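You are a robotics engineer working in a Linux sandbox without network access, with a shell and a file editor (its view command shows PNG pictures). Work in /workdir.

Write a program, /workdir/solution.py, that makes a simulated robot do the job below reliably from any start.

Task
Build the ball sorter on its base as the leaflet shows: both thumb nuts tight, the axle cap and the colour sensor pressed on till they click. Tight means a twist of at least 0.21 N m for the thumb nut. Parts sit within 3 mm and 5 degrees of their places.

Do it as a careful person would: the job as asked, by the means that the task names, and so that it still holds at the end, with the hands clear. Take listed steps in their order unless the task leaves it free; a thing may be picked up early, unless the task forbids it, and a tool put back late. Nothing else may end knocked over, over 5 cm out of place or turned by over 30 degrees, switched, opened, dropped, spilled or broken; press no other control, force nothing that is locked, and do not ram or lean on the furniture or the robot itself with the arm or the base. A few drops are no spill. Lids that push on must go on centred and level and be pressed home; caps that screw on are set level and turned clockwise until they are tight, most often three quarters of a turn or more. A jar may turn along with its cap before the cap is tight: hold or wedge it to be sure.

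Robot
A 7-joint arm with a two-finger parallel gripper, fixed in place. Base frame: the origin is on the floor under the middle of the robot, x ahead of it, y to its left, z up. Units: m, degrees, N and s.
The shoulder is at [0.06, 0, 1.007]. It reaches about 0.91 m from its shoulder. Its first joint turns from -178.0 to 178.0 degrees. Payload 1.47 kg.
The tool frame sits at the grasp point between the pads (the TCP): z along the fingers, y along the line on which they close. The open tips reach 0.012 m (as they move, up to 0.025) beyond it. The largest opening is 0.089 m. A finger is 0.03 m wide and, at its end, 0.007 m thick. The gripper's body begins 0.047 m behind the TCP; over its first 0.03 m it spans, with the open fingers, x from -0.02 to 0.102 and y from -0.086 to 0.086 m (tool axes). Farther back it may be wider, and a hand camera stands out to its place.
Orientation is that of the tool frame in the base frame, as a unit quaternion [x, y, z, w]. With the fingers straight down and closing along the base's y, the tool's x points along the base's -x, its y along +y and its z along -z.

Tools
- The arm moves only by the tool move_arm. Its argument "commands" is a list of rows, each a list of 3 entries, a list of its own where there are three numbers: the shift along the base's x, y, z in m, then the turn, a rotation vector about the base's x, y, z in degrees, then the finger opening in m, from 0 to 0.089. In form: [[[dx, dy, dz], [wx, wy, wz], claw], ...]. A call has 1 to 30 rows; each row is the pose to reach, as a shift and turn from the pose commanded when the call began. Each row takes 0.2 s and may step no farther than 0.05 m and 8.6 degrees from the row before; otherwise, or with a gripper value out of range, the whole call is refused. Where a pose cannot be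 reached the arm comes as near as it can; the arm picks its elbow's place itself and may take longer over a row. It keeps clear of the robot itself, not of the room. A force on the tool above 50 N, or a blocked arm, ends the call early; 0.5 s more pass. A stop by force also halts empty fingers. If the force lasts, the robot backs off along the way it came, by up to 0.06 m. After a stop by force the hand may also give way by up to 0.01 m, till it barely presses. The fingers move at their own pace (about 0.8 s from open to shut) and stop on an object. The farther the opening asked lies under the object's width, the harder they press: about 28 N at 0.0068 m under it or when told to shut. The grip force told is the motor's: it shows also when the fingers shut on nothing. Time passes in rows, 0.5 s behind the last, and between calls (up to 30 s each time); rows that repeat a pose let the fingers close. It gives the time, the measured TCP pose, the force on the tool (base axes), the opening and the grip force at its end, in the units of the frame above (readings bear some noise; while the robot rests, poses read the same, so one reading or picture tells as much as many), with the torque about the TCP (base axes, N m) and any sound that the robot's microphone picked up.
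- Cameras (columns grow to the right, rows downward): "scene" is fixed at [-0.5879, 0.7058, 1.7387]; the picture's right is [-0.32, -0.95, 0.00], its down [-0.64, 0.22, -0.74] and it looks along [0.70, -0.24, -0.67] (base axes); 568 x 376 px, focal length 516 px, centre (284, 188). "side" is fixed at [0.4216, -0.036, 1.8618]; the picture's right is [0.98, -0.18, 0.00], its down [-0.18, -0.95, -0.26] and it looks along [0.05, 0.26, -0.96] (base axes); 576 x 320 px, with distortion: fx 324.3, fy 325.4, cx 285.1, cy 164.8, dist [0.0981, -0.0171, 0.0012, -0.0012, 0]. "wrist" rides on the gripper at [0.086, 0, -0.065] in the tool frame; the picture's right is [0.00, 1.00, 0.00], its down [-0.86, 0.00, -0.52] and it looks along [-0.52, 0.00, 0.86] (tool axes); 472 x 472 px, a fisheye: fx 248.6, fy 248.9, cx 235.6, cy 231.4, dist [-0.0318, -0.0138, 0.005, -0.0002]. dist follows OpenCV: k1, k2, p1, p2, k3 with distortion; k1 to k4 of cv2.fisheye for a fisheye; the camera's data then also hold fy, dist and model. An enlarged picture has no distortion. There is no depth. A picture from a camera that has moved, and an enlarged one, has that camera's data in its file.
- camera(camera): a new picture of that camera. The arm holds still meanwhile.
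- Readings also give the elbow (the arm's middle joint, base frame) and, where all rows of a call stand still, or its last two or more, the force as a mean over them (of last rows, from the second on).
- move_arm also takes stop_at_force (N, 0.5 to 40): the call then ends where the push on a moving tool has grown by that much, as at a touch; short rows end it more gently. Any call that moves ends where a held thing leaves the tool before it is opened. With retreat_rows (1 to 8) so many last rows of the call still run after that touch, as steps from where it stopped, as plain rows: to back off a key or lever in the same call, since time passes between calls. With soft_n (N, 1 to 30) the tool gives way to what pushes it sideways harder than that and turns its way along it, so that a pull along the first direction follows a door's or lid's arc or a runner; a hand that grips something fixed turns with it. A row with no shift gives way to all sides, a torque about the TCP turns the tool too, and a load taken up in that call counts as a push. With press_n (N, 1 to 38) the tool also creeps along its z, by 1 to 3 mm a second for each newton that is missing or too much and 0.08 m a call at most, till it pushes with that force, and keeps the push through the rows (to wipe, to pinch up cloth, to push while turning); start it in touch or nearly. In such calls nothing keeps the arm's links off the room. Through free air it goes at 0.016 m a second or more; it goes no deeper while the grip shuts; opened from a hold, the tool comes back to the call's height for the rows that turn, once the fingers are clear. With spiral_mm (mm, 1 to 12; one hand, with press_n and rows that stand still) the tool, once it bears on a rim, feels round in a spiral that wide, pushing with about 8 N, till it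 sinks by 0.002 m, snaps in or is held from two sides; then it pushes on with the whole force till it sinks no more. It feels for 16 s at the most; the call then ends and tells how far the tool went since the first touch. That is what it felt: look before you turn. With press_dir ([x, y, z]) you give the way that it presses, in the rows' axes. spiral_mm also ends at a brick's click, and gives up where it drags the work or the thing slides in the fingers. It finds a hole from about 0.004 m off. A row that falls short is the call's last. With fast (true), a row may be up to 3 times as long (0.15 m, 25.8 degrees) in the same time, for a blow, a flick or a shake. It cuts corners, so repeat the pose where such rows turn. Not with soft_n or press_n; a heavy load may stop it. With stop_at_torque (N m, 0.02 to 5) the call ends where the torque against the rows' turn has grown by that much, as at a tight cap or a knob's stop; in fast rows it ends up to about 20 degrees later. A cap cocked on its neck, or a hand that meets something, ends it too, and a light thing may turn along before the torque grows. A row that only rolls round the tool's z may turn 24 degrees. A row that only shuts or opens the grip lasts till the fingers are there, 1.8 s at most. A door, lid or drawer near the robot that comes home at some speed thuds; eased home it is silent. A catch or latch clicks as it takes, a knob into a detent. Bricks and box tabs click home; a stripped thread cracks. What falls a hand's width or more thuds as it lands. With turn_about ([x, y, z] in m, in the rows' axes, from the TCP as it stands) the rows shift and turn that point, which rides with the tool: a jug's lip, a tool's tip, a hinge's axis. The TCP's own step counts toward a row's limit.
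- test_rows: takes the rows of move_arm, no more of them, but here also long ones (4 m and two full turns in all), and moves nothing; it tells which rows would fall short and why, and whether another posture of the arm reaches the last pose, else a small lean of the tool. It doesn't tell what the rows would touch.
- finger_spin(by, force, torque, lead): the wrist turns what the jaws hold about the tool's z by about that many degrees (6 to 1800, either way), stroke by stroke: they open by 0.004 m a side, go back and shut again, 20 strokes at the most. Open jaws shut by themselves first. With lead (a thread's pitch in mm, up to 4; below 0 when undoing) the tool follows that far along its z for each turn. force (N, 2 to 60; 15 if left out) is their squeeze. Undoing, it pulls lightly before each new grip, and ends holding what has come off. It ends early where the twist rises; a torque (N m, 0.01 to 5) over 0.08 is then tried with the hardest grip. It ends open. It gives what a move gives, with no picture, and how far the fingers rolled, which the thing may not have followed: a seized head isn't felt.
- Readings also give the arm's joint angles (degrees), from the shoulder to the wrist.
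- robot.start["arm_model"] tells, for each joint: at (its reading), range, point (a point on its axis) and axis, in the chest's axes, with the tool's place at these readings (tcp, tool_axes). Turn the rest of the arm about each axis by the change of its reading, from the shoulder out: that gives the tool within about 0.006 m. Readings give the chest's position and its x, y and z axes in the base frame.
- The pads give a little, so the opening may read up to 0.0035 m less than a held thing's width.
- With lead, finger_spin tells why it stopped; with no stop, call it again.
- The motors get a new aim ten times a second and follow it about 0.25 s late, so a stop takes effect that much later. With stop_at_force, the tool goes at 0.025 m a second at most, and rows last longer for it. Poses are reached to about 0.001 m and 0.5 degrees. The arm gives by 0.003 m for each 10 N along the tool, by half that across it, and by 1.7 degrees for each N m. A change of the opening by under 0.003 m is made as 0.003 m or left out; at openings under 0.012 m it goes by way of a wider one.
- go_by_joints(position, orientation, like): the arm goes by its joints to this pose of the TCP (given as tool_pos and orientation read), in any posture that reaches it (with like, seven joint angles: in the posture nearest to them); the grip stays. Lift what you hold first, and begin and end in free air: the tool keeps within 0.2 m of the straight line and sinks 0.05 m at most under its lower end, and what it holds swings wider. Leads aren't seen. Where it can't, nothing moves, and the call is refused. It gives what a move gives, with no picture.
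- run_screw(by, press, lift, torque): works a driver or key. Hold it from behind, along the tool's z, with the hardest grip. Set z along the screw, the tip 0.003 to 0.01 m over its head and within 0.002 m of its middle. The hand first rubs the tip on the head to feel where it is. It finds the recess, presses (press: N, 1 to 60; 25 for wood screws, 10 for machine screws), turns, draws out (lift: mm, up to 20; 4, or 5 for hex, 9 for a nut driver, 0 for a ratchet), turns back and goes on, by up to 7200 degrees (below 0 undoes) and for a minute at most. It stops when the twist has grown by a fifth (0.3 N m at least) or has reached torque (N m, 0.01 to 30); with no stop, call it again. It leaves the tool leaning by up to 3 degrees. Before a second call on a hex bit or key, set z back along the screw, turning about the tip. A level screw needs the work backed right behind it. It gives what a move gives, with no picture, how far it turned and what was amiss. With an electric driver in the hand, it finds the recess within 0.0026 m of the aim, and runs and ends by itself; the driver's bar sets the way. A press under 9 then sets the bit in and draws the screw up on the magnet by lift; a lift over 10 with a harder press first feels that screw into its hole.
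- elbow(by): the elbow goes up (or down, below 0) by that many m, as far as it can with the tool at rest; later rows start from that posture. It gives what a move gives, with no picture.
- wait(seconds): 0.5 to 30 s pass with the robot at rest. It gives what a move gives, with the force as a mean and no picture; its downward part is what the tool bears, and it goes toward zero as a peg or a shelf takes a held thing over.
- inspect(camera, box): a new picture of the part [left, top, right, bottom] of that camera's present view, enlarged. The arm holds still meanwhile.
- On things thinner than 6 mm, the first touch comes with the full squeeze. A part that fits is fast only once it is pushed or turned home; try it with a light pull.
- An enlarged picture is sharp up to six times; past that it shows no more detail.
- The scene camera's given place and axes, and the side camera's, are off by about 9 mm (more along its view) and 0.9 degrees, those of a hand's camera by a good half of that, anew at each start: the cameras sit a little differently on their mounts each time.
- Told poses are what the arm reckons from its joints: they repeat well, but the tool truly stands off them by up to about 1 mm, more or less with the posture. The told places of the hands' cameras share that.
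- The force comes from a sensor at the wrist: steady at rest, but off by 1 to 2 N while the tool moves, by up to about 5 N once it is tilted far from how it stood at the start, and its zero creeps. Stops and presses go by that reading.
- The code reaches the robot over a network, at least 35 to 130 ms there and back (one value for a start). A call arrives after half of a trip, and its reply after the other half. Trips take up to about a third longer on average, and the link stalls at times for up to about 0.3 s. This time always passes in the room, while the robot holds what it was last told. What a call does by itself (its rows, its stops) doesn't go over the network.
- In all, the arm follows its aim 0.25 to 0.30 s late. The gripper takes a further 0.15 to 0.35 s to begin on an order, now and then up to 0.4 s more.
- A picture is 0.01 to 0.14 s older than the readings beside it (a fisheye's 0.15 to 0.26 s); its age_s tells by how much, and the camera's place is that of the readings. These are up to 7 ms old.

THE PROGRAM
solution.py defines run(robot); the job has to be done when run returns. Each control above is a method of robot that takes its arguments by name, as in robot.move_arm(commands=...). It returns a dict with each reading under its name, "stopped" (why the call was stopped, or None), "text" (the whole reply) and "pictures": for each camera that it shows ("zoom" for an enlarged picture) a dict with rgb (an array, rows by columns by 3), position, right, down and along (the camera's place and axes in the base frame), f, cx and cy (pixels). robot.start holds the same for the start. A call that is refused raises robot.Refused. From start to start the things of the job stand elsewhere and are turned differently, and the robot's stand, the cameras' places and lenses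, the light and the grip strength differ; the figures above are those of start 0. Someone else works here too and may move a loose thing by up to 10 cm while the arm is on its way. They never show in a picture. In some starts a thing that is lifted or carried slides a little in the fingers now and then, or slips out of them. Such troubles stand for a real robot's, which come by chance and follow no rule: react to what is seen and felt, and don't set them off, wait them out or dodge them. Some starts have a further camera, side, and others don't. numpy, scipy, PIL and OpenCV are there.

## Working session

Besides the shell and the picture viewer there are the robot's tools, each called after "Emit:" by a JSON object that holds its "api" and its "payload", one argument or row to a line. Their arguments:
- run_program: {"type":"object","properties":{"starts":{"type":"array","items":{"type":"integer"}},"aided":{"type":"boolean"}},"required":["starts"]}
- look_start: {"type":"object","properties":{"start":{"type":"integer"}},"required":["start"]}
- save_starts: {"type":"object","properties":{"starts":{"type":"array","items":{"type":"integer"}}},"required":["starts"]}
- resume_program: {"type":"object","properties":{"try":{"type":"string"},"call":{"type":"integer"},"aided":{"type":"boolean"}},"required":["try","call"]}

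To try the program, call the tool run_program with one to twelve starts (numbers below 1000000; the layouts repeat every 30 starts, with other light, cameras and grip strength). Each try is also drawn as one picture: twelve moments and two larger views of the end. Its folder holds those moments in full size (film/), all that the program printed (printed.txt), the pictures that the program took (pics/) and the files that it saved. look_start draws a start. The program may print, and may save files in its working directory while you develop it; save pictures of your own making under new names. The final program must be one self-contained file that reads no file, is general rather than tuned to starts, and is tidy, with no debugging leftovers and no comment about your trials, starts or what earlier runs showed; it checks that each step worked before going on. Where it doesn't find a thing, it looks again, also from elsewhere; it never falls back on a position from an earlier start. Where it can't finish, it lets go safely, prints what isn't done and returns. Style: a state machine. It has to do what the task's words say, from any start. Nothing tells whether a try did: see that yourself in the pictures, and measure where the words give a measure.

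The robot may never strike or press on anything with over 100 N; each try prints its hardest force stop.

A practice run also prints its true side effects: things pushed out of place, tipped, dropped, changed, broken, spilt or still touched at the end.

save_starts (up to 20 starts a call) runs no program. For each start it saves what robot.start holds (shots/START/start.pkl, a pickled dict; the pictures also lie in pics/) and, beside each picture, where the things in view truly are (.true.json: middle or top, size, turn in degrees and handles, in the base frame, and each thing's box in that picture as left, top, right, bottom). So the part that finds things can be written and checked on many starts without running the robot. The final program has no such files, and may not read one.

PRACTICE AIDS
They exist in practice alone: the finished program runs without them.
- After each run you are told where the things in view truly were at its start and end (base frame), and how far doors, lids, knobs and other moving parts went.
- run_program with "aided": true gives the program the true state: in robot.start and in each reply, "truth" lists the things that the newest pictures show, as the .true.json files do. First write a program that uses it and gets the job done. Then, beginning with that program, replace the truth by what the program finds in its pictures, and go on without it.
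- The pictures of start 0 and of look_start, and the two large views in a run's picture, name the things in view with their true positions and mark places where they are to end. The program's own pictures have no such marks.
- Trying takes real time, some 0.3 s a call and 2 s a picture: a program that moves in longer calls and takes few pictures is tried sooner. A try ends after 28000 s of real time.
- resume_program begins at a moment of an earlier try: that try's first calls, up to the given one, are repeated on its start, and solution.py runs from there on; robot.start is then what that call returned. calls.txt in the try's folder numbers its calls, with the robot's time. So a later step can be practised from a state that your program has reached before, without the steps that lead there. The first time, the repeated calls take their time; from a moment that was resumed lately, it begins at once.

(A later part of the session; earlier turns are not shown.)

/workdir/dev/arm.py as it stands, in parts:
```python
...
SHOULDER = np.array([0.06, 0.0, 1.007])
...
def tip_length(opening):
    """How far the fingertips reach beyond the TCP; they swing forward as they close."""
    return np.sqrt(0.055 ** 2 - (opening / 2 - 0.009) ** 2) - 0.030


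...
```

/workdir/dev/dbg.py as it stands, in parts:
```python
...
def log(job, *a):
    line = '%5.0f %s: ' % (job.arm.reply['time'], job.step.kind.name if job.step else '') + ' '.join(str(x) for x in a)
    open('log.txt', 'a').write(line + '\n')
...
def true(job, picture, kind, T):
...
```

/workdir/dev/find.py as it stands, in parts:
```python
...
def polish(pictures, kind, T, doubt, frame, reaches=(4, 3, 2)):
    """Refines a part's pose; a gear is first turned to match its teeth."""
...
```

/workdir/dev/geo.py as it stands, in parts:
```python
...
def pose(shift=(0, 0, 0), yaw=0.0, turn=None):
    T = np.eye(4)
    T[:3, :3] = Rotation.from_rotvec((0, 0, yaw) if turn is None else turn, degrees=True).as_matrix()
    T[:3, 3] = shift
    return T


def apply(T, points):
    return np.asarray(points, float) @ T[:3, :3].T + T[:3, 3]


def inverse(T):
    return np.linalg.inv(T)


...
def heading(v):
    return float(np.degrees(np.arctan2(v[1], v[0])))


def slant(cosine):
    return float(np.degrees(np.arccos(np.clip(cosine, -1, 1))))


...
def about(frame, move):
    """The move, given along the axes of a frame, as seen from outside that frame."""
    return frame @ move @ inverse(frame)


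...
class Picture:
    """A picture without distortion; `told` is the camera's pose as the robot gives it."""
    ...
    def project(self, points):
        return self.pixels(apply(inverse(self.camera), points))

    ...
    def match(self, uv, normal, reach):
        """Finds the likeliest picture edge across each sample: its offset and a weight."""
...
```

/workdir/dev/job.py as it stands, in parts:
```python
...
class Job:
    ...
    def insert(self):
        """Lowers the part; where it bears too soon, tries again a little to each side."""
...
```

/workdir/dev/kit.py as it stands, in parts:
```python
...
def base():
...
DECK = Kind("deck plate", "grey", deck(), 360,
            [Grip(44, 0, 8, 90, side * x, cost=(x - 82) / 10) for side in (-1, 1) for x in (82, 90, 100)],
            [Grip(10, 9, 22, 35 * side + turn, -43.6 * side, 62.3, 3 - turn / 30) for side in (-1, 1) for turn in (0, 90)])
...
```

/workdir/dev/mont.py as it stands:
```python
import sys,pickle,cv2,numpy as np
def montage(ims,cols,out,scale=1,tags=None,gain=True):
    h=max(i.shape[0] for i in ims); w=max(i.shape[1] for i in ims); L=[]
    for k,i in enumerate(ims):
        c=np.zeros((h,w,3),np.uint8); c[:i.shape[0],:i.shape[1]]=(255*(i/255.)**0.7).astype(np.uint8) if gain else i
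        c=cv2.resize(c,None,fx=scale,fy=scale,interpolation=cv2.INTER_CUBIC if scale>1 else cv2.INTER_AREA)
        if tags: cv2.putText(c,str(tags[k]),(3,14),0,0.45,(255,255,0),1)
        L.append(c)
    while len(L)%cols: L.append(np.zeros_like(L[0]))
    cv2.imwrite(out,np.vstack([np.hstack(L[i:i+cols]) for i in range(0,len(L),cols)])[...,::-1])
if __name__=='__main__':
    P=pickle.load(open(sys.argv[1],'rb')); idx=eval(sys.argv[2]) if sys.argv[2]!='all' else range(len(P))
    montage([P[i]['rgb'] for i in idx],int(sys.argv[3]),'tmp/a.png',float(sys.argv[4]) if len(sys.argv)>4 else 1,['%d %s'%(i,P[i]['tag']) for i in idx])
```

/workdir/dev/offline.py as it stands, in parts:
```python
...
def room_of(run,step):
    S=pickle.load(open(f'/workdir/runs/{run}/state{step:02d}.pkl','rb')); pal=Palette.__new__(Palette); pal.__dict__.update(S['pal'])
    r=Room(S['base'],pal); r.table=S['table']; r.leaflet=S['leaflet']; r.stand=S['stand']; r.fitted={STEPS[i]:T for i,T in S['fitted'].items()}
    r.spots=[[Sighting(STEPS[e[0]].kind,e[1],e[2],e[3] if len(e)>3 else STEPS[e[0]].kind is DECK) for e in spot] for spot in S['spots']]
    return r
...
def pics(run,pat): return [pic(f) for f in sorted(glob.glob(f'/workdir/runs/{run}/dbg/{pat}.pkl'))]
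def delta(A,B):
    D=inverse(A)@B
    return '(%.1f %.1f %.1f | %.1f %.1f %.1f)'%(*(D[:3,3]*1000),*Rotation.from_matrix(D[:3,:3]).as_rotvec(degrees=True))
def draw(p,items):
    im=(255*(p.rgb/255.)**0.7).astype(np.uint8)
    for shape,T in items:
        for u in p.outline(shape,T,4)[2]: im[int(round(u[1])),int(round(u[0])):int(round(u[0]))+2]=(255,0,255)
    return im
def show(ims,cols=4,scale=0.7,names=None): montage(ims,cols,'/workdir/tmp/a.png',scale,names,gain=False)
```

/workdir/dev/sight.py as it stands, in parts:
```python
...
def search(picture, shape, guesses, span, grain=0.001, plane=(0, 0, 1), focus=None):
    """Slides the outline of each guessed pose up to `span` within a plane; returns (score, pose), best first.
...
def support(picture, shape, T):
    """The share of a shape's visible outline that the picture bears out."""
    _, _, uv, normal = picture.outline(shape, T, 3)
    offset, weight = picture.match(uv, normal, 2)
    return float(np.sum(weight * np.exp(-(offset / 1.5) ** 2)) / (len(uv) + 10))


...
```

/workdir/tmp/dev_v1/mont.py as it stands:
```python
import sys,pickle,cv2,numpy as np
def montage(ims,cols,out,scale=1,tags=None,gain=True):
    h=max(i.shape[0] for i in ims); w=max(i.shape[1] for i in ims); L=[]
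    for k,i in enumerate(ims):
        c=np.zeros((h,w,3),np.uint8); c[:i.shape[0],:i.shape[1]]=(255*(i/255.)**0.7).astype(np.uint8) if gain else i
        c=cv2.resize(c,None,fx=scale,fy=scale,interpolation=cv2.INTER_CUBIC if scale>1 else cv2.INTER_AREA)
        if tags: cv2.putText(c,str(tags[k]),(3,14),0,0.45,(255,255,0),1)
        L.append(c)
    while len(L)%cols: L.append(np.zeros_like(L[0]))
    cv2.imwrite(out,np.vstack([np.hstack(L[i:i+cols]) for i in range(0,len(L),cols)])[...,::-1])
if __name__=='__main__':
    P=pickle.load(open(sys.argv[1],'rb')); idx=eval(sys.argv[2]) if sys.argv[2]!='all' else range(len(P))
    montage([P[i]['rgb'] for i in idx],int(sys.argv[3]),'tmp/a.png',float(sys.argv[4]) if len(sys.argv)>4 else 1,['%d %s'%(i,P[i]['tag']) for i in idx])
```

```bash
cd /workdir && cat dev/geo.py dev/find.py; grep -hE "leant|go failed" runs/022*/log.txt | cut -c1-260
```

```text
import cv2
import numpy as np
from scipy.optimize import least_squares, linear_sum_assignment
from scipy.spatial import ConvexHull
from scipy.spatial.transform import Rotation

MM = 0.001


def pose(shift=(0, 0, 0), yaw=0.0, turn=None):
    T = np.eye(4)
    T[:3, :3] = Rotation.from_rotvec((0, 0, yaw) if turn is None else turn, degrees=True).as_matrix()
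    T[:3, 3] = shift
    return T


def apply(T, points):
    return np.asarray(points, float) @ T[:3, :3].T + T[:3, 3]


def inverse(T):
    return np.linalg.inv(T)


def unit(v):
    return v / (np.linalg.norm(v, axis=-1, keepdims=True) + 1e-12)


def wrap(angle, period=360.0):
    return (angle + period / 2) % period - period / 2


def heading(v):
    return float(np.degrees(np.arctan2(v[1], v[0])))


def slant(cosine):
    return float(np.degrees(np.arccos(np.clip(cosine, -1, 1))))


def angle_of(T):
    return slant((np.trace(T) - 2) / 2)


def raised(T, dz):
    return pose((0, 0, dz)) @ T


def about(frame, move):
    """The move, given along the axes of a frame, as seen from outside that frame."""
    return frame @ move @ inverse(frame)


def meeting(starts, ends):
    """The point nearest to the lines through each start and its end."""
    across = [np.eye(3) - np.outer(ray, ray) for ray in unit(np.subtract(ends, starts))]
    return np.linalg.lstsq(np.vstack(across), np.concatenate([A @ end for A, end in zip(across, ends)]), rcond=0.02)[0]


class Shape:
    """A triangle mesh that knows the two face normals at each of its edges."""

    def __init__(self, points, faces, edges, normals):
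        self.points, self.faces, self.edges, self.normals = points, faces, edges, normals
        self.sharp = np.sum(normals[:, 0] * normals[:, 1], axis=1) < 0.8
        self.clouds = {}

    def __add__(self, other):
        n = len(self.points)
        return Shape(np.vstack([self.points, other.points]), np.vstack([self.faces, other.faces + n]),
                     np.vstack([self.edges, other.edges + n]), np.vstack([self.normals, other.normals]))

    def moved(self, T):
        return Shape(apply(T, self.points), self.faces, self.edges, self.normals @ T[:3, :3].T)

    def at(self, x=0.0, y=0.0, z=0.0, yaw=0.0):
        return self.moved(pose(np.array([x, y, z]) * MM, yaw))

    def turned(self, yaw):
        return self.at(yaw=yaw)

    def triangles(self, T):
        return apply(T, self.points)[self.faces]

    def footings(self):
        """The directions that can point down while the shape lies still."""
        corners = self.points[self.faces]
        volumes = np.linalg.det(corners)
        centre = volumes @ corners.sum(axis=1) / 4 / volumes.sum()
        normals, offsets = np.split(ConvexHull(self.points).equations, [3], axis=1)
        feet = centre - normals * (normals @ centre[:, None] + offsets)
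        return normals[(normals @ feet.T + offsets).max(axis=0) < 0.00002]

    def cloud(self, spacing=0.002):
        """Points all over the surface."""
        if spacing not in self.clouds:
            patches = []
            for corners in self.points[self.faces]:
                lengths = np.linalg.norm(np.roll(corners, 1, 0) - np.roll(corners, 2, 0), axis=1)
                a, b, c = np.roll(corners, -lengths.argmin(), 0)
                s, t = (np.linspace(0, 1, int(n / spacing) + 2) for n in (lengths.max(), lengths.min()))
                patches.append((a + s[:, None, None] * (b - a + t[:, None] * (c - b))).reshape(-1, 3))
            points = np.vstack(patches)
            cells = np.round(points / spacing * 2).astype(np.int64) @ (1, 1 << 20, 1 << 40)
            self.clouds[spacing] = points[np.unique(cells, return_index=True)[1]]
        return self.clouds[spacing]


def loft(rings, hollow=False):
    """Skins counter-clockwise rings (mm) from the bottom up; a hollow body returns to its first ring."""
    m, n = len(rings), len(rings[0])
    points, faces = np.vstack(rings) * MM, []
    for r in range(m if hollow else m - 1):
        a, b = r * n, (r + 1) % m * n
        for i in range(n):
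            j = (i + 1) % n
            faces += [(a + i, a + j, b + j), (a + i, b + j, b + i)]
    if not hollow:
        cap = [f for i in range(n // 2 - 1) for f in ((i, i + 1, n - 2 - i), (i, n - 2 - i, n - 1 - i))]
        faces += [f[::-1] for f in cap] + [tuple(k + (m - 1) * n for k in f) for f in cap]
    faces = np.array(faces)
    corner = points[faces]
    normal = np.cross(corner[:, 1] - corner[:, 0], corner[:, 2] - corner[:, 0])
    if not hollow:
        ends = normal[-2 * len(cap):].reshape(2, -1, 3)
        ends[:] = ends.sum(axis=1, keepdims=True)
    normal = unit(normal)
    sides = {}
    for face, nrm in zip(faces.tolist(), normal):
        for k in range(3):
            sides.setdefault(tuple(sorted((face[k], face[k - 1]))), []).append(nrm)
    edges = [e for e, s in sides.items() if len(s) == 2 and s[0] @ s[1] < 0.9995]
    return Shape(points, faces, np.array(edges), np.array([sides[e] for e in edges]))


def circle(radius, z, n=36):
    a = np.arange(n) * 2 * np.pi / n
    return np.stack([radius * np.cos(a), radius * np.sin(a), np.full(n, float(z))], axis=1)


def rectangle(length, width, z):
    return np.array([(sx * length / 2, sy * width / 2, z) for sx, sy in ((1, -1), (1, 1), (-1, 1), (-1, -1))], float)


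def lathe(profile, hollow=False, n=36):
    return loft([circle(r, z, n) for r, z in profile], hollow)


def tube(outer, inner, z0, z1, n=36):
    return lathe([(outer, z0), (outer, z1), (inner, z1), (inner, z0)], True, n)


def block(length, width, z0, z1):
    return loft([rectangle(length, width, z0), rectangle(length, width, z1)])


def peg(side, z0, z1, chamfer):
    tip = side - 2 * chamfer
    return loft([rectangle(side, side, z0), rectangle(side, side, z1 - chamfer), rectangle(tip, tip, z1)])


def mark(ring, facing=1.0):
    """A flat outline, such as the mouth of a hole, on a face that looks up (1) or down (-1)."""
    n = len(ring)
    return Shape(ring * MM, np.zeros((0, 3), int), np.array([(i, (i + 1) % n) for i in range(n)]),
                 np.tile([[0, 0, facing], [0, 0, 0]], (n, 1, 1)))


class Picture:
    """A picture without distortion; `told` is the camera's pose as the robot gives it."""

    def __init__(self, data):
        self.rgb = data["rgb"]
        self.f, self.centre = data["f"], np.array([data["cx"], data["cy"]]) - 0.5
        self.size = np.array(self.rgb.shape[1::-1])
        self.told = pose(data["position"])
        self.told[:3, :3] = Rotation.from_matrix(np.stack([data["right"], data["down"], data["along"]], 1)).as_matrix()
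        self.camera = self.told
        self.tone = cv2.GaussianBlur(np.log(self.rgb.astype(np.float32) + 40), (0, 0), 0.9)
        self.tool, self.blockers, self.maps = None, [], {}

    def pixels(self, local):
        return local[..., :2] / np.maximum(local[..., 2:], 1e-3) * self.f + self.centre

    def project(self, points):
        return self.pixels(apply(inverse(self.camera), points))

    def rays(self, uv):
        uv = np.asarray(uv, float)
        return np.concatenate([(uv - self.centre) / self.f, np.ones(uv.shape[:-1] + (1,))], -1) @ self.camera[:3, :3].T

    def on_plane(self, uv, z):
        ray = self.rays(uv)
        return self.camera[:3, 3] + ray * (z - self.camera[2, 3]) / np.minimum(ray[..., 2:], -1e-3)

    def hidden(self, local, triangles):
        """Tells which points lie behind any of the triangles (all in the camera's frame)."""
        normal = np.cross(triangles[:, 1] - triangles[:, 0], triangles[:, 2] - triangles[:, 0])
        reach = np.sum(normal * triangles[:, 0], axis=1)
        flat, uv = self.pixels(triangles), self.pixels(local)
        use = (reach < 0) & (flat.max(1) > uv.min(0)).all(1) & (flat.min(1) < uv.max(0)).all(1)
        triangles, normal, reach = triangles[use], normal[use], reach[use]
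        inside = np.ones((len(local), len(triangles)), bool)
        for k in range(3):
            inside &= local @ np.cross(triangles[:, k - 1], triangles[:, k]).T <= 0
        return (inside & ((local * (1 - 0.0006 / local[:, 2:])) @ normal.T < reach)).any(1)

    def outline(self, shape, T, spacing):
        """Samples the visible edges of a shape: which edge, where on it, the pixel and the edge's normal there."""
        to_camera = inverse(self.camera)
        V = apply(to_camera @ T, shape.points)
        a, b = V[shape.edges[:, 0]], V[shape.edges[:, 1]]
        front = np.einsum("eki,ei->ek", shape.normals @ (to_camera @ T)[:3, :3].T, a + b) < 0
        rim = front[:, 0] != front[:, 1]
        shown = np.flatnonzero((rim | (shape.sharp & front.any(1))) & (a[:, 2] > 0.02) & (b[:, 2] > 0.02))
        run = self.pixels(b[shown]) - self.pixels(a[shown])
        length = np.linalg.norm(run, axis=1) + 1e-9
        ends = np.cumsum(length)
        spot = np.arange(spacing / 2, ends[-1] if len(ends) else 0, spacing)
        k = np.searchsorted(ends, spot)
        edge, t = shown[k], 1 - (ends[k] - spot) / length[k]
        local = a[edge] + (b[edge] - a[edge]) * t[:, None]
        uv, normal = self.pixels(local), unit(run[k])[:, ::-1] * (1, -1)
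        keep = np.flatnonzero(((uv > 3) & (uv < self.size - 4)).all(1))
        if len(keep):
            triangles = [V[shape.faces]] + [apply(to_camera, tri) for tri in self.blockers]
            keep = keep[~self.hidden(local[keep], np.vstack(triangles))]
        return edge[keep], t[keep], uv[keep], normal[keep]

    def slopes(self, uv, normal, reach):
        """The change of colour across each sample, at whole pixels up to `reach` on either side."""
        if not len(uv):
            return np.zeros((0, 2 * reach + 3))
        steps = np.arange(-reach - 2, reach + 3)[None, :, None]
        profile = 0
        for side in (-2, 0, 2):
            at = ((uv + side * normal[:, ::-1] * (1, -1))[:, None] + steps * normal[:, None]).astype(np.float32)
            profile = profile + cv2.remap(self.tone, at[..., 0], at[..., 1], cv2.INTER_LINEAR,
                                          borderMode=cv2.BORDER_REPLICATE) / 3
        change = profile[:, 2:] - profile[:, :-2]
        grey = change.mean(2, keepdims=True)
        return np.sqrt(grey[..., 0] ** 2 + 3 * np.mean((change - grey) ** 2, axis=2))

    def match(self, uv, normal, reach):
        """Finds the likeliest picture edge across each sample: its offset and a weight."""
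        slope = self.slopes(uv, normal, reach)
        mid = slope[:, 1:-1]
        offsets = np.arange(-reach, reach + 1)
        strength = np.where((mid >= slope[:, :-2]) & (mid > slope[:, 2:]), mid ** 2 / (mid ** 2 + 0.05 ** 2), 0)
        best = np.argmax(strength * np.exp(-(offsets / (reach + 0.5)) ** 2), axis=1)
        rows = np.arange(len(uv))
        left, top, right = (slope[rows, best + k] for k in range(3))
        fine = np.clip((left - right) / (2 * np.minimum(left - 2 * top + right, -1e-6)), -0.5, 0.5)
        offset, weight = offsets[best] + fine, strength[rows, best]
        if reach <= 4:
            gap = (uv + offset[:, None] * normal)[:, None] - uv[None]
            across = np.abs(np.sum(gap * normal[None], axis=2))
            rival = (np.sum(gap ** 2, axis=2) - across ** 2 < 9) & (np.abs(normal @ normal.T) > 0.9)
            weight[(rival & (across < np.abs(offset)[:, None] - 0.6)).any(1)] = 0
        return offset, weight
from sight import *
from kit import *

HUES = {"yellow": (9, 60), "orange": (-13, 9), "red": (-60, -13), "green": (80, 135), "teal": (135, 168), "blue": (168, 240)}
FOUND = 0.25


def tint(rgb):
    """Warmth, greenness and brightness; the first two hardly change with light and shade."""
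    red, green, blue = np.moveaxis(np.log(rgb + np.float32(8)), -1, 0)
    return np.stack([red - blue, green - (red + blue) / 2, (red + green + blue) / 3], axis=-1)


class Palette:
    """Sorts pixels by colour, with the bare base as grey and the table round it as the background."""

    def __init__(self, pictures, base):
        grid = np.mgrid[-0.2:0.2:0.004, -0.2:0.12:0.004].reshape(2, -1).T
        beyond = np.max(np.abs(grid - (0, -0.042)) - (0.128, 0.112), axis=1)
        colours, places = [], []
        for p in pictures:
            uv = p.project(apply(base, np.c_[grid, np.where(beyond < 0, 0, -BASE_HEIGHT)])).round().astype(int)
            inside = ((uv >= 0) & (uv < p.size)).all(1)
            colours.append(p.rgb[uv[inside, 1], uv[inside, 0]])
            places.append(beyond[inside])
        colours, places = np.vstack(colours), np.concatenate(places)
        self.grey = np.median(tint(colours[(places < -0.008) & (colours.max(1) < 235)]), axis=0)
        self.table = np.median(tint(colours[places > 0.012]), axis=0)

    def masks(self, picture):
        if "colours" not in picture.maps:
            shade = tint(cv2.GaussianBlur(picture.rgb.astype(np.float32), (0, 0), 1.0))
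            warm, green = np.moveaxis(shade[..., :2] - self.grey[:2], -1, 0)
            vivid, hue = np.hypot(warm, green) > 0.3, wrap(np.degrees(np.arctan2(green, warm)) - 90) + 90
            table = np.linalg.norm(shade[..., :2] - self.table[:2], axis=-1) < 0.085
            light = shade[..., 2] - (np.median(shade[table, 2]) if table.any() else self.table[2])
            masks = {name: vivid & (hue >= low) & (hue < high) for name, (low, high) in HUES.items()}
            plain = ~vivid & ~table
            masks.update(table=table, grey=plain, white=plain & (light > 0),
                         black=(plain & (light < 0.25)) | (~vivid & (light < -0.8)), mixed=plain | masks["yellow"])
            picture.maps["colours"] = masks
        return picture.maps["colours"]


def silhouette(picture, triangles):
    mask = np.zeros(picture.rgb.shape[:2], np.uint8)
    local = apply(inverse(picture.camera), triangles)
    front = np.sum(np.cross(local[:, 1] - local[:, 0], local[:, 2] - local[:, 0]) * local[:, 0], axis=1) < 0
    for corners in picture.pixels(local[front & (local[..., 2].min(1) > 0.005)]).clip(-9000, 9000):
        cv2.fillConvexPoly(mask, (corners * 16).astype(np.int32), 1, shift=4)
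    return mask.view(bool)


def grown(mask, pixels):
    side = 2 * max(int(round(pixels)), 1) + 1
    return cv2.dilate(mask.view(np.uint8), np.ones((side, side), np.uint8)).view(bool)


def pixel_size(picture, point):
    return max(apply(inverse(picture.camera), point)[2], 0.03) / picture.f


def screened(picture):
    """The pixels taken up by the hand and by other known things that stand in the way."""
    if picture.maps.get("blockers") is not picture.blockers:
        picture.maps.update(blockers=picture.blockers, screened=silhouette(picture, np.vstack(picture.blockers)))
    return picture.maps["screened"]


def rate(picture, palette, kind, T, scenery):
    """How well a picture bears out a part at T (0 to 1); None where too little of it is in view."""
    uv = picture.project(apply(T, kind.shape.points))
    if np.mean(((uv > 2) & (uv < picture.size - 3)).all(1)) < (0.5 if kind is DECK else 0.9):
        return None
    triangles = kind.rough.triangles(T)
    upward = unit(np.cross(triangles[:, 1] - triangles[:, 0], triangles[:, 2] - triangles[:, 0]))[:, 2] > 0.3
    body, top = silhouette(picture, triangles), silhouette(picture, triangles[upward])
    if not top.any() or screened(picture)[body].mean() > 0.25:
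        return None
    pixel = pixel_size(picture, T[:3, 3])
    mask = palette.masks(picture)[kind.colour]
    around = grown(body, 0.006 / pixel) & ~grown(body, 0.002 / pixel) & ~screened(picture) & ~scenery
    light = picture.tone.mean(2)
    alike = mask[around] & (np.abs(light[around] - np.median(light[top])) < 0.45)
    fill, spill = mask[top & ~screened(picture)].mean(), alike.sum() / (around.sum() + 1)
    return support(picture, detail(picture, kind, T), T) * fill * (1 - spill) ** 2


def blobs(picture, mask, table, kind, z):
    """Spots where a patch of about the part's size stands out in the mask, with bare table near."""
    pixel = pixel_size(picture, picture.on_plane(picture.size / 2, z))
    half = np.sqrt(kind.size[0] * kind.size[1]) / 2 / pixel
    shrink = max(half / 4, 1.0)
    small = cv2.resize(np.dstack([mask, table]).astype(np.float32), None, fx=1 / shrink, fy=1 / shrink,
                       interpolation=cv2.INTER_AREA)
    inner, outer = (cv2.GaussianBlur(small, (0, 0), k * half / shrink, borderType=cv2.BORDER_CONSTANT) for k in (0.7, 1.6))
    response = (inner - outer)[..., 0]
    peaks = np.argwhere((response > 0.2) & (response >= cv2.dilate(response, np.ones((7, 7)))) & (outer[..., 1] > 0.15))
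    return [picture.on_plane((peak[::-1] + 0.5) * shrink - 0.5, z) for peak in peaks]


def turnings(kind, rest, point):
    """The part in the resting pose `rest` with its middle over the point, in every heading that looks different."""
    period = 360 if rest[2, 2] ** 2 < 0.99 else 0 if kind.round else kind.period
    turned = [pose(yaw=yaw) @ rest for yaw in np.arange(0, period or 1, np.clip(0.55 / kind.size.max(), 4, 15))]
    return [pose(np.r_[(point - apply(T, kind.middle))[:2], 0]) @ T for T in turned]


def fit_near(picture, kind, point, rest):
    """The best fits of a part that lies in the resting pose `rest` with its middle near the point."""
    length = kind.size.max()
    found = search(picture, kind.rough, turnings(kind, rest, point), 0.01 + 0.25 * length, 0.0007 + length / 130)
    return [refit([picture], kind, T, kind is DECK) for score, T in found[:3] if score > max(0.25, 0.85 * found[0][0])]


def likely_points(pictures, focus, kind, grid):
    """The few points of a grid round which all pictures show the most edges in focus."""
    score = np.ones(len(grid))
    for picture, weight in zip(pictures, focus):
        edges = edge_maps(picture, 2).max(0).clip(0) * cv2.resize(weight, None, fx=0.5, fy=0.5) ** 2
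        density = cv2.GaussianBlur(edges, (0, 0), 0.4 * kind.size.mean() / pixel_size(picture, grid.mean(0)) / 2,
                                   borderType=cv2.BORDER_CONSTANT)
        u, v = (picture.project(grid) / 2).astype(int).clip(0, np.array(density.shape[::-1]) - 1).T
        score *= density[v, u] + 0.01
    points, least = [], 0.15 * score.max()
    while len(points) < 3 and score.max() > least:
        points.append(grid[score.argmax()])
        score[np.linalg.norm(grid - points[-1], axis=1) < 0.6 * kind.size.max()] = 0
    return points


def fit_any(pictures, focus, kind, point):
    """The best fits of a part in any attitude with its middle near the point."""
    length = kind.size.max()
    span, grain = 0.01 + 0.25 * length, 0.0007 + length / 130
    guesses = [raised(T, point[2] - apply(T, kind.middle)[2]) for tilt in kind.tilts for T in turnings(kind, tilt, point)]
    fits = []
    for _, T in search(pictures[0], kind.rough, guesses, span, grain, focus=focus[0])[:120]:
        views = [search(p, kind.rough, [T], span, grain, focus=weight) for p, weight in zip(pictures, focus)]
        if all(views):
            middle = meeting([p.camera[:3, 3] for p in pictures], [apply(view[0][1], kind.middle) for view in views])
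            fits.append((sum(view[0][0] for view in views), pose(middle - apply(T, kind.middle)) @ T))
    fits.sort(key=lambda fit: -fit[0])
    return [refit(pictures, kind, refit(pictures, kind, T, True), True) for _, T in fits[:8]]


def novelty(pictures, focus, kind, T):
    """How much of a part's outline lies in focus."""
    weights = [weight[tuple(p.outline(kind.rough, T, 4)[2].round().astype(int).T[::-1])] for p, weight in zip(pictures, focus)]
    return np.concatenate(weights + [[0]]).mean()


def detail(picture, kind, T):
    """The part's shape as finely as the picture can show it."""
    return kind.shape if pixel_size(picture, T[:3, 3]) < 0.0005 else kind.rough


def polish(pictures, kind, T, doubt, frame, reaches=(4, 3, 2)):
    """Refines a part's pose; a gear is first turned to match its teeth."""
    sharpest = min(pictures, key=lambda picture: pixel_size(picture, T[:3, 3]))
    shape = detail(sharpest, kind, T)
    if shape is not kind.rough:
        turned = [T @ pose(yaw=kind.period * k / 5) for k in range(-2, 3)]
        T = search(sharpest, shape, turned, 0.0015, 0.0003, frame[:3, 2])[0][1]
    return refine(pictures, shape, T, doubt, reaches, frame)


def refit(pictures, kind, T, free=False):
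    """Improves the pose of a loose part; unless it is `free`, it keeps its height and its slant."""
    doubt = (4, 4, 6, 4, 4, 4) if free else (3, 3, 0, 0, 0, 6 if kind.period or T[2, 2] ** 2 < 0.99 else 0)
    return polish(pictures, kind, T, doubt, pose(apply(T, kind.middle)), (8, 5, 3, 3, 2) if free else (4, 3, 2))


def nudge(picture, kind, T, span=0.004):
    """Finds a part that should lie within `span` of T."""
    found = search(picture, kind.rough, [T], span, 0.0005)
    return refit([picture], kind, found[0][1]) if found else T
 1302    ! the wrist leant on something, up to 47 N / hardest press of base, trunk or arm so far: 47 N / stops so far: 1
 1302 hopper: go failed stopped in row 22: the arm was blocked (hand on something outside); the commanded pose is now the measured one (64.0 -71.8 84.6 | 4.2 -13.6 22.3) [-26.5, 57.6, 44.7, 50.0, 17.4, 74.1, -59.9]
 1313 hopper: go failed None (11.3 -18.2 -63.1 | -4.7 -7.7 2.9) [35.0, 71.6, 56.8, 24.2, 4.4, 82.9, -80.1]
  751 deck plate: go failed None (115.6 -222.0 135.0 | -16.8 -38.7 67.7) [3.7, 57.5, -15.9, 22.9, 41.2, 96.4, 2.7]
  829 deck plate: go failed None (11.7 96.0 -101.2 | -0.0 -26.1 6.1) [47.3, 60.7, -46.2, 28.3, 0.6, 90.0, 84.6]
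  970 deck plate: go failed None (115.7 -222.4 134.9 | -16.7 -38.8 67.6) [-0.4, 56.1, 4.2, 25.1, 23.7, 93.4, 5.4]
  417    ! the wrist leant on something, up to 9 N
  418    ! the wrist leant on something, up to 26 N
  419    ! the wrist leant on something, up to 64 N / hardest press of base, trunk or arm so far: 47 N / stops so far: 1
  419 blue chute: go failed stopped in row 2: the arm was blocked; the commanded pose is now the measured one (-274.3 137.3 -93.0 | -10.3 29.6 11.0) [-68.0, 50.8, -13.4, 52.6, 71.0, 90.3, -103.4]
  422    ! the wrist leant on something, up to 12 N / hardest press of base, trunk or arm so far: 47 N / stops so far: 1
  698    ! the wrist leant on something, up to 20 N / hardest press of base, trunk or arm so far: 47 N / stops so far: 1
  700    ! the wrist leant on something, up to 26 N / hardest press of base, trunk or arm so far: 47 N / stops so far: 1
  700    ! the wrist leant on something, up to 26 N / hardest press of base, trunk or arm so far: 47 N / stops so far: 2
  700 blue chute: go failed stopped in row 2: the arm was blocked; the commanded pose is now the measured one (-273.4 138.6 -94.5 | -10.6 29.8 10.9) [-64.1, 51.7, -22.3, 52.6, 77.9, 93.1, -104.2]
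   21 : go failed None (-15.0 9.0 3.9 | 0.7 2.3 9.0) [46.5, 62.8, 16.9, 24.1, -23.8, 103.3, -36.6]
```

```bash
cd /workdir && ls shots | head -40; ls shots/3 shots/3/pics; python3 - <<'E'
import json,glob
f=glob.glob('/workdir/shots/3/pics/*scene*.true.json')[0]
d=json.load(open(f))
print(type(d), d.keys() if isinstance(d,dict) else len(d))
th=d['things'] if isinstance(d,dict) else d
for t in th: print(json.dumps(t)[:260])
E
```

```text
0
1
10
11
12
13
14
15
16
17
18
19
2
20
21
22
23
24
25
26
27
28
29
3
4
5
6
7
8
9
shots/3:
pics
start.pkl

shots/3/pics:
000_scene.json
000_scene.png
000_scene.true.json
000_side.json
000_side.png
000_side.true.json
000_wrist.json
000_wrist.png
000_wrist.true.json
<class 'dict'> dict_keys(['time_s', 'things'])
{"name": "motor", "centre": [0.387, 0.407, 0.763], "size": [0.032, 0.032, 0.046], "yaw": -102.0, "tilt": 0, "foot_top_z": [0.74, 0.786], "box": [250, 223, 261, 238]}
{"name": "small gear", "centre": [0.302, 0.366, 0.75], "size": [0.029, 0.029, 0.02], "yaw": 160.0, "tilt": 0, "foot_top_z": [0.74, 0.76], "box": [271, 241, 282, 250]}
{"name": "large gear", "centre": [0.235, 0.562, 0.761], "size": [0.054, 0.054, 0.042], "yaw": 158.0, "tilt": 0, "foot_top_z": [0.74, 0.782], "box": [213, 263, 233, 283]}
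{"name": "chute", "centre": [0.427, 0.152, 0.769], "size": [0.067, 0.024, 0.058], "yaw": 167.0, "tilt": 0, "foot_top_z": [0.74, 0.798], "box": [315, 193, 326, 214]}
{"name": "catch cup", "centre": [0.734, -0.097, 0.754], "size": [0.044, 0.044, 0.028], "yaw": -119.0, "tilt": 0, "foot_top_z": [0.74, 0.768], "box": [336, 152, 347, 163]}
{"name": "chute", "centre": [0.265, 0.478, 0.769], "size": [0.067, 0.024, 0.058], "yaw": 15.0, "tilt": 0, "foot_top_z": [0.74, 0.798], "box": [237, 245, 256, 266]}
{"name": "catch cup", "centre": [0.715, 0.05, 0.754], "size": [0.044, 0.044, 0.028], "yaw": 50.0, "tilt": 0, "foot_top_z": [0.74, 0.768], "box": [306, 160, 317, 172]}
{"name": "chute", "centre": [0.616, 0.445, 0.769], "size": [0.067, 0.024, 0.058], "yaw": -94.0, "tilt": 0, "foot_top_z": [0.74, 0.798], "box": [213, 188, 233, 205]}
{"name": "catch cup", "centre": [0.656, -0.003, 0.754], "size": [0.044, 0.044, 0.028], "yaw": -131.0, "tilt": 0, "foot_top_z": [0.74, 0.768], "box": [324, 164, 336, 176]}
{"name": "pillar", "centre": [0.207, 0.385, 0.771], "size": [0.024, 0.024, 0.062], "yaw": 73.0, "tilt": 0, "foot_top_z": [0.74, 0.802], "box": [278, 248, 286, 269]}
{"name": "pillar", "centre": [0.338, 0.507, 0.771], "size": [0.024, 0.024, 0.062], "yaw": -143.0, "tilt": 0, "foot_top_z": [0.74, 0.802], "box": [225, 233, 234, 254]}
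{"name": "deck plate", "centre": [0.861, 0.145, 0.765], "size": [0.232, 0.144, 0.023], "yaw": -38.0, "tilt": 0, "foot_top_z": [0.754, 0.777], "box": [255, 141, 296, 168]}
{"name": "pocket disc", "centre": [0.48, 0.557, 0.754], "size": [0.108, 0.108, 0.028], "yaw": 119.0, "tilt": 0, "foot_top_z": [0.74, 0.768], "box": [186, 217, 220, 240]}
{"name": "feed tube", "centre": [0.756, -0.025, 0.763], "size": [0.057, 0.024, 0.046], "yaw": 119.0, "tilt": 0, "foot_top_z": [0.74, 0.786], "box": [319, 151, 330, 162]}
{"name": "hopper", "centre": [0.139, 0.476, 0.761], "size": [0.056, 0.056, 0.042], "yaw": 31.0, "tilt": 0, "foot_top_z": [0.74, 0.782], "box": [252, 271, 272, 293]}
{"name": "sensor bracket", "centre": [0.378, 0.688, 0.76], "size": [0.029, 0.022, 0.04], "yaw": -58.0, "tilt": 0, "foot_top_z": [0.74, 0.78], "box": [163, 246, 176, 262]}
```

```bash
cd /workdir && python3 - <<'E'
import sys; sys.path.insert(0,'dev')
from offline import *
import json
ims=[]
for run,st in (('022_start13',13),('022_start10',10),('022_start3',3),('022_start11',11)):
    r=room_of(run,0)
    S=pickle.load(open(f'shots/{st}/start.pkl','rb'))
    p=Picture(S['pictures']['scene'])
    im=p.rgb.copy()
    def line(a,b,c):
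        pts=p.project(apply(r.base,np.linspace(a,b,30)))
        cv2.polylines(im,[pts.round().astype(np.int32)],False,c,1)
    z=-0.012
    line((-.61,-.25,z),(.61,-.25,z),(255,0,0)); line((.61,-.25,z),(.61,.45,z),(255,0,0)); line((.61,.45,z),(-.61,.45,z),(255,0,0)); line((-.61,.45,z),(-.61,-.25,z),(255,0,0))
    line((.64,-.25,0.3),(.64,.45,0.3),(0,255,0))
    ims.append(im); print(st, r.base[:3,3].round(3), heading(r.base[:,0]), apply(inverse(r.base),SHOULDER).round(3))
show(ims,2,1.4)
E
```

```text
13 [ 0.514 -0.07   0.752] -90.19352527051747 [-0.069 -0.455  0.255]
10 [0.45  0.422 0.751] -44.91743841054098 [ 0.022 -0.574  0.256]
3 [0.554 0.314 0.752] -44.9790900227692 [-0.128 -0.571  0.255]
11 [0.554 0.314 0.752] -45.05583410612074 [-0.127 -0.571  0.255]
```

View /workdir/tmp/a.png

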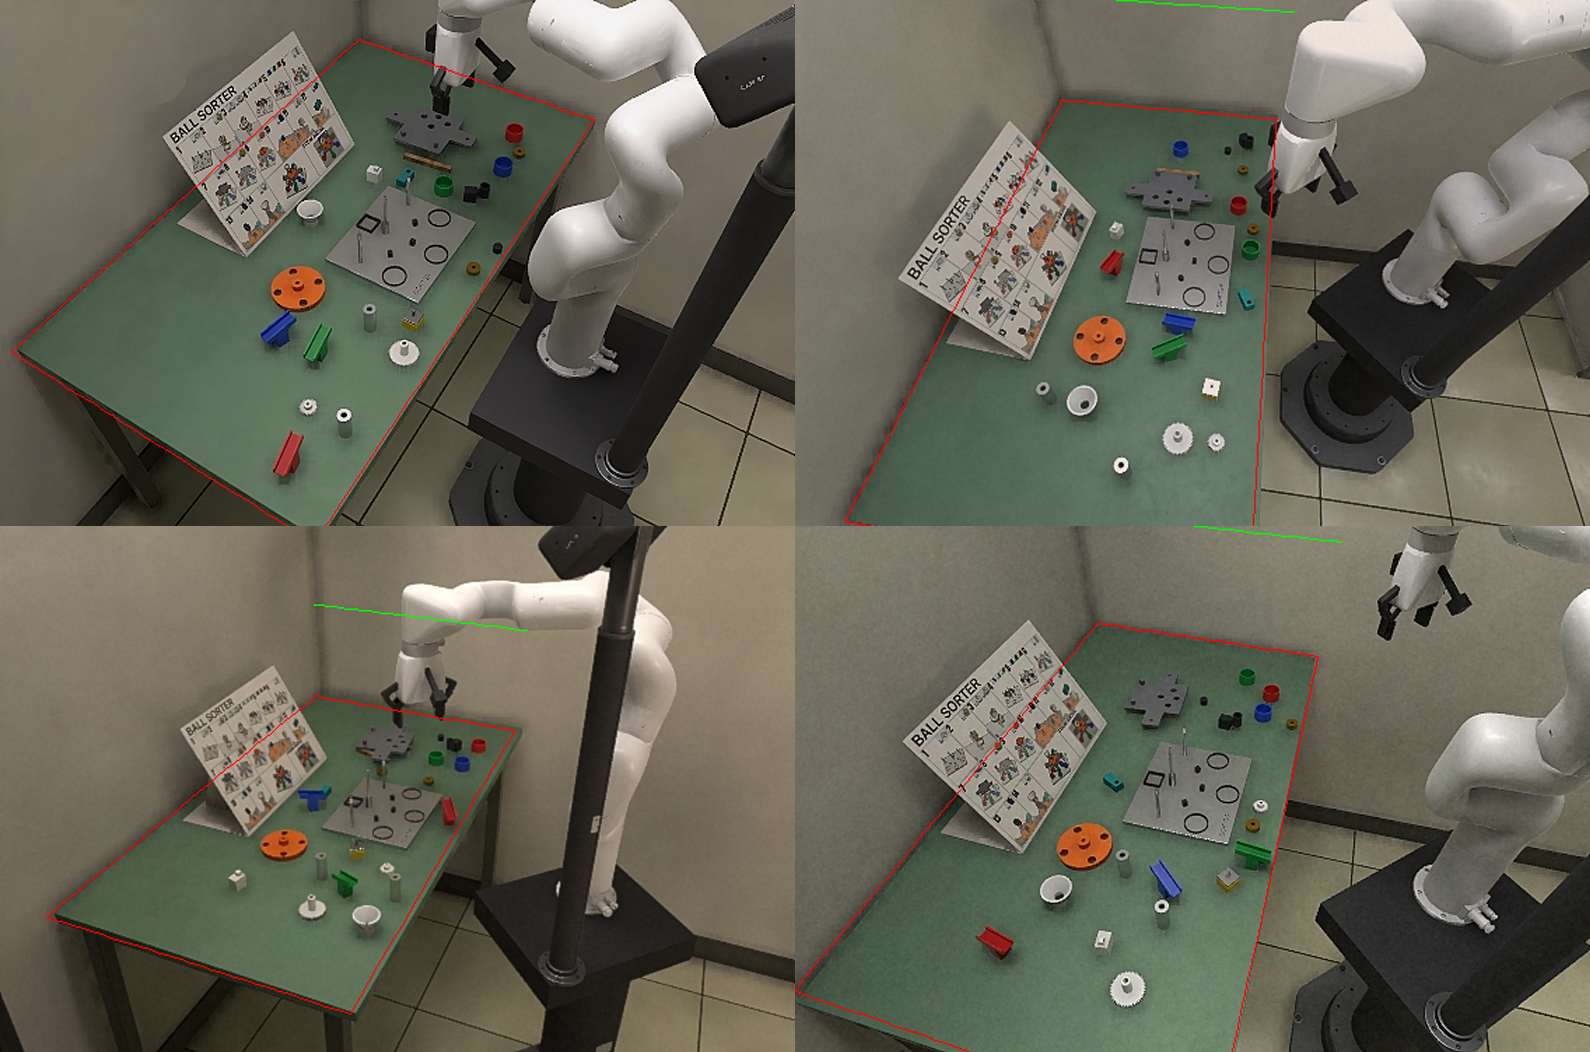

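```bash
cd /workdir && python3 - <<'E'
import re,glob,collections
d=collections.defaultdict(list)
for f in glob.glob('runs/02[0-2]*/log.txt'):
    for l in open(f):
        m=re.match(r'\s*\d+ (.*?): held .*sup ([\d.]+)',l)
        if m: d[m[1].replace('red ','').replace('green ','').replace('blue ','')].append(float(m[2]))
for k,v in d.items(): print(k,len(v),sorted(v)[:7],'med',sorted(v)[len(v)//2])
E
grep -E "deck" runs/022_start11/log.txt | cut -c1-210 | head -30; grep -E "deck" runs/022_start3/log.txt | cut -c1-210 | head -30
```

```text
motor 13 [0.44, 0.53, 0.54, 0.57, 0.57, 0.59, 0.6] med 0.6
large gear 12 [0.44, 0.46, 0.48, 0.49, 0.49, 0.51, 0.51] med 0.51
small gear 12 [0.4, 0.45, 0.47, 0.47, 0.51, 0.52, 0.52] med 0.52
chute 42 [0.27, 0.35, 0.37, 0.39, 0.41, 0.46, 0.47] med 0.71
cup 33 [0.58, 0.6, 0.61, 0.61, 0.63, 0.65, 0.66] med 0.71
pillar 22 [0.65, 0.68, 0.7, 0.7, 0.71, 0.72, 0.72] med 0.75
deck plate 14 [0.09, 0.09, 0.18, 0.52, 0.57, 0.58, 0.58] med 0.58
thumb nut 20 [0.43, 0.52, 0.56, 0.57, 0.57, 0.59, 0.59] med 0.61
pocket disc 10 [0.74, 0.77, 0.79, 0.8, 0.81, 0.82, 0.83] med 0.82
axle cap 15 [0.35, 0.37, 0.38, 0.38, 0.44, 0.44, 0.45] med 0.45
sensor bracket 19 [0.52, 0.6, 0.61, 0.62, 0.63, 0.64, 0.64] med 0.65
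colour sensor 9 [0.44, 0.6, 0.64, 0.67, 0.71, 0.71, 0.72] med 0.71
feed tube 10 [0.18, 0.39, 0.67, 0.68, 0.7, 0.72, 0.72] med 0.72
hopper 12 [0.37, 0.55, 0.62, 0.63, 0.63, 0.64, 0.67] med 0.67
  615 deck plate: at [0.847 0.203 0.765] tilt 0 free [('deck plate', 0.71)] TRUE d [1.5, 2.4, 0.4] tilt 0
  615 deck plate: grasp deck plate direct w 44 cost 10.0 lean 40 roll -78
  623 deck plate: pre (-1.2 0.4 -0.0 | -0.0 0.0 0.0) sup 0.52 J [33.2, 61.0, -9.3, 56.5, -36.5, 54.2, 90.5]
  634 deck plate: held (-3.1 2.8 -0.0 | 0.0 -0.0 -0.4) sup 0.09 TRUE d [14.8, 5.7, -18.2] tilt 17
  634 deck plate: slid? (-3.8 -2.4 1.8 | -0.1 -14.9 -0.3) sup 0.12 TRUE d [13.4, 0.1, 4.0] tilt 17
  640 deck plate: insert entry 47.0 (12.6 -0.9 -16.2 | 0.4 -0.2 0.0) F [-0.3, 0.4, -1.9] stopped in row 17: t base (-0.5 -0.2 -0.1 | 0.0 0.0 -0.0) 0.62
  643 deck plate: probe -1 0 (12.5 -1.2 -15.8 | 0.2 0.1 -0.0)
  647 deck plate: probe 1 0 (13.3 -2.1 -15.2 | -0.0 0.3 0.4)
  651 deck plate: probe 0 1 (12.3 -2.8 -15.0 | 0.4 -0.1 0.5)
  654 deck plate: probe 0 -1 (13.4 0.5 -15.9 | 0.1 0.4 0.0)
  659 deck plate: probe -2 0 (5.1 -1.8 -11.6 | 0.2 -0.1 -0.1)
  662 deck plate: probe 2 0 (5.4 -1.1 -11.4 | 0.6 0.0 -0.0)
  669 deck plate: spiral (4.2 0.6 -10.3 | 1.9 0.1 1.8)
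  669 deck plate: held (5.0 -1.4 0.0 | 0.0 0.1 -1.6) sup 0.18 TRUE d [2.0, -0.1, -2.3] tilt 18
  669 deck plate: slid? (3.3 -2.0 -0.5 | 0.3 13.9 -2.0) sup 0.22 TRUE d [3.8, -2.8, -20.8] tilt 18
  674 deck plate: held (3.8 -0.2 0.0 | -0.0 0.1 0.2) sup 0.09 TRUE d [2.9, 3.5, -25.3] tilt 28
  674 deck plate: slid? (-4.9 4.6 1.1 | -0.0 9.3 -0.0) sup 0.15 TRUE d [10.7, 2.2, -31.6] tilt 28
  680 deck plate: insert entry 47.0 (2.0 -1.9 -13.9 | 0.4 -0.0 0.9) F [1.5, 1.2, -1.8] stopped in row 19: t base (-0.1 -0.5 0.2 | 0.0 0.0 0.0) 0.60
  684 deck plate: probe -1 0 (7.0 0.4 -10.3 | 0.3 -0.1 0.2)
  687 deck plate: probe 1 0 (7.4 0.3 -10.3 | 0.0 -0.2 0.0)
  690 deck plate: probe 0 1 (7.5 -0.2 -10.5 | -0.0 -0.1 0.2)
  694 deck plate: probe 0 -1 (7.9 0.3 -10.4 | 0.4 0.4 -0.0)
  698 deck plate: probe -2 0 (7.8 0.4 -10.4 | 0.1 0.1 0.1)
  701 deck plate: probe 2 0 (8.9 -0.3 -11.2 | 0.1 -0.2 0.2)
  713 deck plate: DROPPED at [-0.002 -0.005  0.085] None
  751 deck plate: go failed None (115.6 -222.0 135.0 | -16.8 -38.7 67.7) [3.7, 57.5, -15.9, 22.9, 41.2, 96.4, 2.7]
  779 deck plate: search []
  829 deck plate: go failed None (11.7 96.0 -101.2 | -0.0 -26.1 6.1) [47.3, 60.7, -46.2, 28.3, 0.6, 90.0, 84.6]
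  851 deck plate: unwind [131.9, -16.6, -100.9, 98.0, -47.7, 79.8, 93.7]
  860 deck plate: search []
  639 deck plate: at [0.861 0.144 0.766] tilt 0 free [('deck plate', 0.7)] TRUE d [0.3, 1.3, -0.6] tilt 0
  639 deck plate: grasp deck plate direct w 44 cost 7.3 lean 16 roll -57
  647 deck plate: pre (-0.3 0.5 0.0 | 0.0 -0.0 0.1) sup 0.62 J [17.6, 64.6, 1.2, 43.5, -15.7, 63.8, 61.8]
  657 deck plate: held (-0.7 0.3 -0.1 | 0.0 0.3 -0.0) sup 0.70 TRUE d [0.4, 0.7, -0.4] tilt 0
  657 deck plate: slid? (-0.7 0.3 -0.1 | 0.0 0.3 -0.0) sup 0.70 TRUE d [0.4, 0.8, -0.5] tilt 0
  664 deck plate: insert entry 47.0 (1.8 -1.0 -8.0 | -0.1 0.1 0.2) F [0.6, 1.2, 0.1] stopped in row 22: t base (-0.2 0.2 -0.1 | 0.0 0.0 -0.0) 0.74
  670 deck plate: probe -1 0 (-0.7 0.4 -1.2 | 0.3 0.3 0.1)
  672 deck plate: verify (-0.2 -0.0 0.0 | 0.0 0.0 -0.0) sup 0.29 TRUE d [1.9, 2.2, 3.4] tilt 12
  699 deck plate: search [(array([0.563, 0.322, 0.83 ]), 12, True, 0.59)]
  727 deck plate: at [0.563 0.321 0.829] tilt 12 free [('deck plate', 0.64)] TRUE d [0.3, 1.5, -0.4] tilt 12
  727 deck plate: grasp deck plate direct w 44 cost 4.4 lean 12 roll -71
  736 deck plate: pre (0.0 0.4 0.1 | -0.0 0.0 -0.0) sup 0.68 J [42.2, 43.6, -24.3, 68.7, 10.6, 80.7, 65.0]
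  746 deck plate: held (-1.7 0.2 0.0 | -0.1 -0.1 0.1) sup 0.61 TRUE d [0.6, 0.9, -0.3] tilt 0
  746 deck plate: slid? (-1.9 0.2 0.2 | -0.1 -0.2 0.1) sup 0.62 TRUE d [0.7, 0.8, -0.2] tilt 0
  754 deck plate: insert entry 47.0 (-0.5 -0.5 -8.5 | 0.1 0.1 0.0) F [0.3, 0.4, -0.1] stopped in row 22: t base (0.2 0.3 -0.2 | 0.0 0.0 -0.0) 0.67
  758 deck plate: probe -1 0 (-0.7 -0.3 -8.3 | 0.1 0.1 0.0)
  761 deck plate: probe 1 0 (-0.4 0.0 -8.5 | -0.1 -0.3 -0.1)
  765 deck plate: probe 0 1 (-0.3 -0.5 -8.5 | -0.1 -0.3 -0.2)
  769 deck plate: probe 0 -1 (-0.7 0.3 -8.3 | 0.1 0.1 0.1)
  774 deck plate: probe -2 0 (-1.6 -1.2 -0.1 | -0.1 0.1 0.1)
  777 deck plate: verify (0.1 0.4 0.0 | 0.0 0.0 -0.0) sup 0.69 TRUE d [1.0, 1.3, -0.3] tilt 0
```

```bash
cd /workdir && python3 - <<'E'
import json,glob,numpy as np
for s in range(30):
    d=json.load(open(f'/workdir/shots/{s}/pics/000_scene.true.json'))['things']
    t=[t for t in d if t['name']=='deck plate']
    if not t: print(s,'none'); continue
    t=t[0]; c=np.array(t['centre']); a=np.radians(t['yaw']); e=np.array([np.cos(a),np.sin(a)])*0.085
    r=sorted(np.linalg.norm(c[:2]+k*e-(0.06,0)) for k in (-1,1))
    b=np.degrees(np.arctan2(c[1],c[0]-0.06))
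    print(s,'ear r %.2f %.2f'%tuple(r),'axis vs bearing %.0f'%((t['yaw']-b+90)%180-90),'tilt',t['tilt'],t['foot_top_z'])
E
```

```text
0 ear r 0.65 0.76 axis vs bearing -50 tilt 0 [0.754, 0.777]
1 ear r 0.61 0.75 axis vs bearing -35 tilt 0 [0.754, 0.777]
2 ear r 0.76 0.87 axis vs bearing -51 tilt 0 [0.754, 0.777]
3 ear r 0.76 0.87 axis vs bearing -48 tilt 0 [0.754, 0.777]
4 ear r 0.70 0.82 axis vs bearing -45 tilt 0 [0.754, 0.777]
5 ear r 0.70 0.79 axis vs bearing -56 tilt 0 [0.754, 0.777]
6 ear r 0.46 0.62 axis vs bearing 22 tilt 7 [0.739, 0.791]
7 ear r 0.79 0.96 axis vs bearing -4 tilt 6 [0.74, 0.787]
8 ear r 0.55 0.70 axis vs bearing 28 tilt 0 [0.754, 0.777]
9 ear r 0.75 0.92 axis vs bearing -0 tilt 0 [0.74, 0.763]
10 ear r 0.55 0.71 axis vs bearing 17 tilt 6 [0.745, 0.783]
11 ear r 0.77 0.87 axis vs bearing -56 tilt 0 [0.754, 0.777]
12 ear r 0.65 0.75 axis vs bearing -57 tilt 0 [0.754, 0.777]
13 ear r 0.61 0.74 axis vs bearing 40 tilt 0 [0.754, 0.777]
14 ear r 0.65 0.76 axis vs bearing 49 tilt 8 [0.739, 0.786]
15 ear r 0.76 0.86 axis vs bearing -53 tilt 0 [0.754, 0.777]
16 ear r 0.69 0.75 axis vs bearing -70 tilt 0 [0.754, 0.777]
17 ear r 0.76 0.92 axis vs bearing 21 tilt 6 [0.74, 0.787]
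18 ear r 0.61 0.70 axis vs bearing -56 tilt 0 [0.754, 0.777]
19 ear r 0.75 0.82 axis vs bearing -66 tilt 0 [0.754, 0.777]
20 ear r 0.69 0.75 axis vs bearing -67 tilt 0 [0.754, 0.777]
21 ear r 0.67 0.78 axis vs bearing -47 tilt 0 [0.754, 0.777]
22 ear r 0.72 0.87 axis vs bearing 26 tilt 7 [0.737, 0.789]
23 ear r 0.73 0.87 axis vs bearing -35 tilt 0 [0.754, 0.777]
24 ear r 0.71 0.86 axis vs bearing 31 tilt 6 [0.739, 0.79]
25 ear r 0.73 0.90 axis vs bearing 14 tilt 6 [0.739, 0.789]
26 ear r 0.79 0.81 axis vs bearing 83 tilt 6 [0.737, 0.786]
27 ear r 0.64 0.78 axis vs bearing -34 tilt 0 [0.754, 0.777]
28 ear r 0.77 0.92 axis vs bearing 26 tilt 9 [0.739, 0.789]
29 ear r 0.66 0.78 axis vs bearing -46 tilt 0 [0.754, 0.777]
```

```bash
cd /workdir && ls runs/022_start11/dbg/*held*.pkl | tail -4; cat > tmp/w1.py <<'E'
import sys; sys.path.insert(0,'dev')
from offline import *
P=pics('022_start11','*deckplate_held')
ims=[]
for p in P:
    kind=DECK; held=p.info['held']; op=p.info['opening']
    expected=p.tool@held; pads=p.tool@pose((0,0,tip_length(op)-0.008))
    def fit(guesses, span, doubt, grain=0.0004, n=3, reaches=(10, 6, 4, 3, 2)):
        fits = [polish([p], kind, T, doubt, pads, reaches)
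                for _, T in search(p, kind.rough, guesses, span, grain, pads[:3, 2])[:n]]
        return max(((support(p, kind.shape, T), T) for T in fits), key=lambda fit: fit[0], default=(0, expected))
    t=time.time()
    G=[about(pads, pose((0,0,dz),turn=(0,swing,0))@pose(turn=(roll,0,0)))@expected for dz in (0,0.005,0.01) for swing in range(-48,49,6) for roll in (0,-7,7,-14,14)]
    s,T=fit(G,0.014,(3,1,3,3,4,2),0.0008,6)
    print(p.name,'%.2f'%s,delta(pads,T@inverse(expected)@pads),'tilt %.0f'%slant(T[2,2]),time.time()-t)
    ims.append(draw(p,[(kind.shape,T)]))
show(ims,3,0.8)
E
OMP_NUM_THREADS=1 python3 tmp/w1.py
```

```text
runs/022_start11/dbg/073_pillar_held.pkl
runs/022_start11/dbg/079_deckplate_held.pkl
runs/022_start11/dbg/081_deckplate_held.pkl
runs/022_start11/dbg/082_deckplate_held.pkl
079_deckplate_held 0.27 (0.1 1.5 6.6 | 13.4 3.1 0.4) tilt 11 1.5259191989898682
081_deckplate_held 0.21 (4.5 -2.8 -3.1 | -0.2 19.9 -2.7) tilt 20 1.5140867233276367
082_deckplate_held 0.23 (2.1 4.8 5.0 | 15.5 2.6 0.5) tilt 13 1.7759442329406738
```

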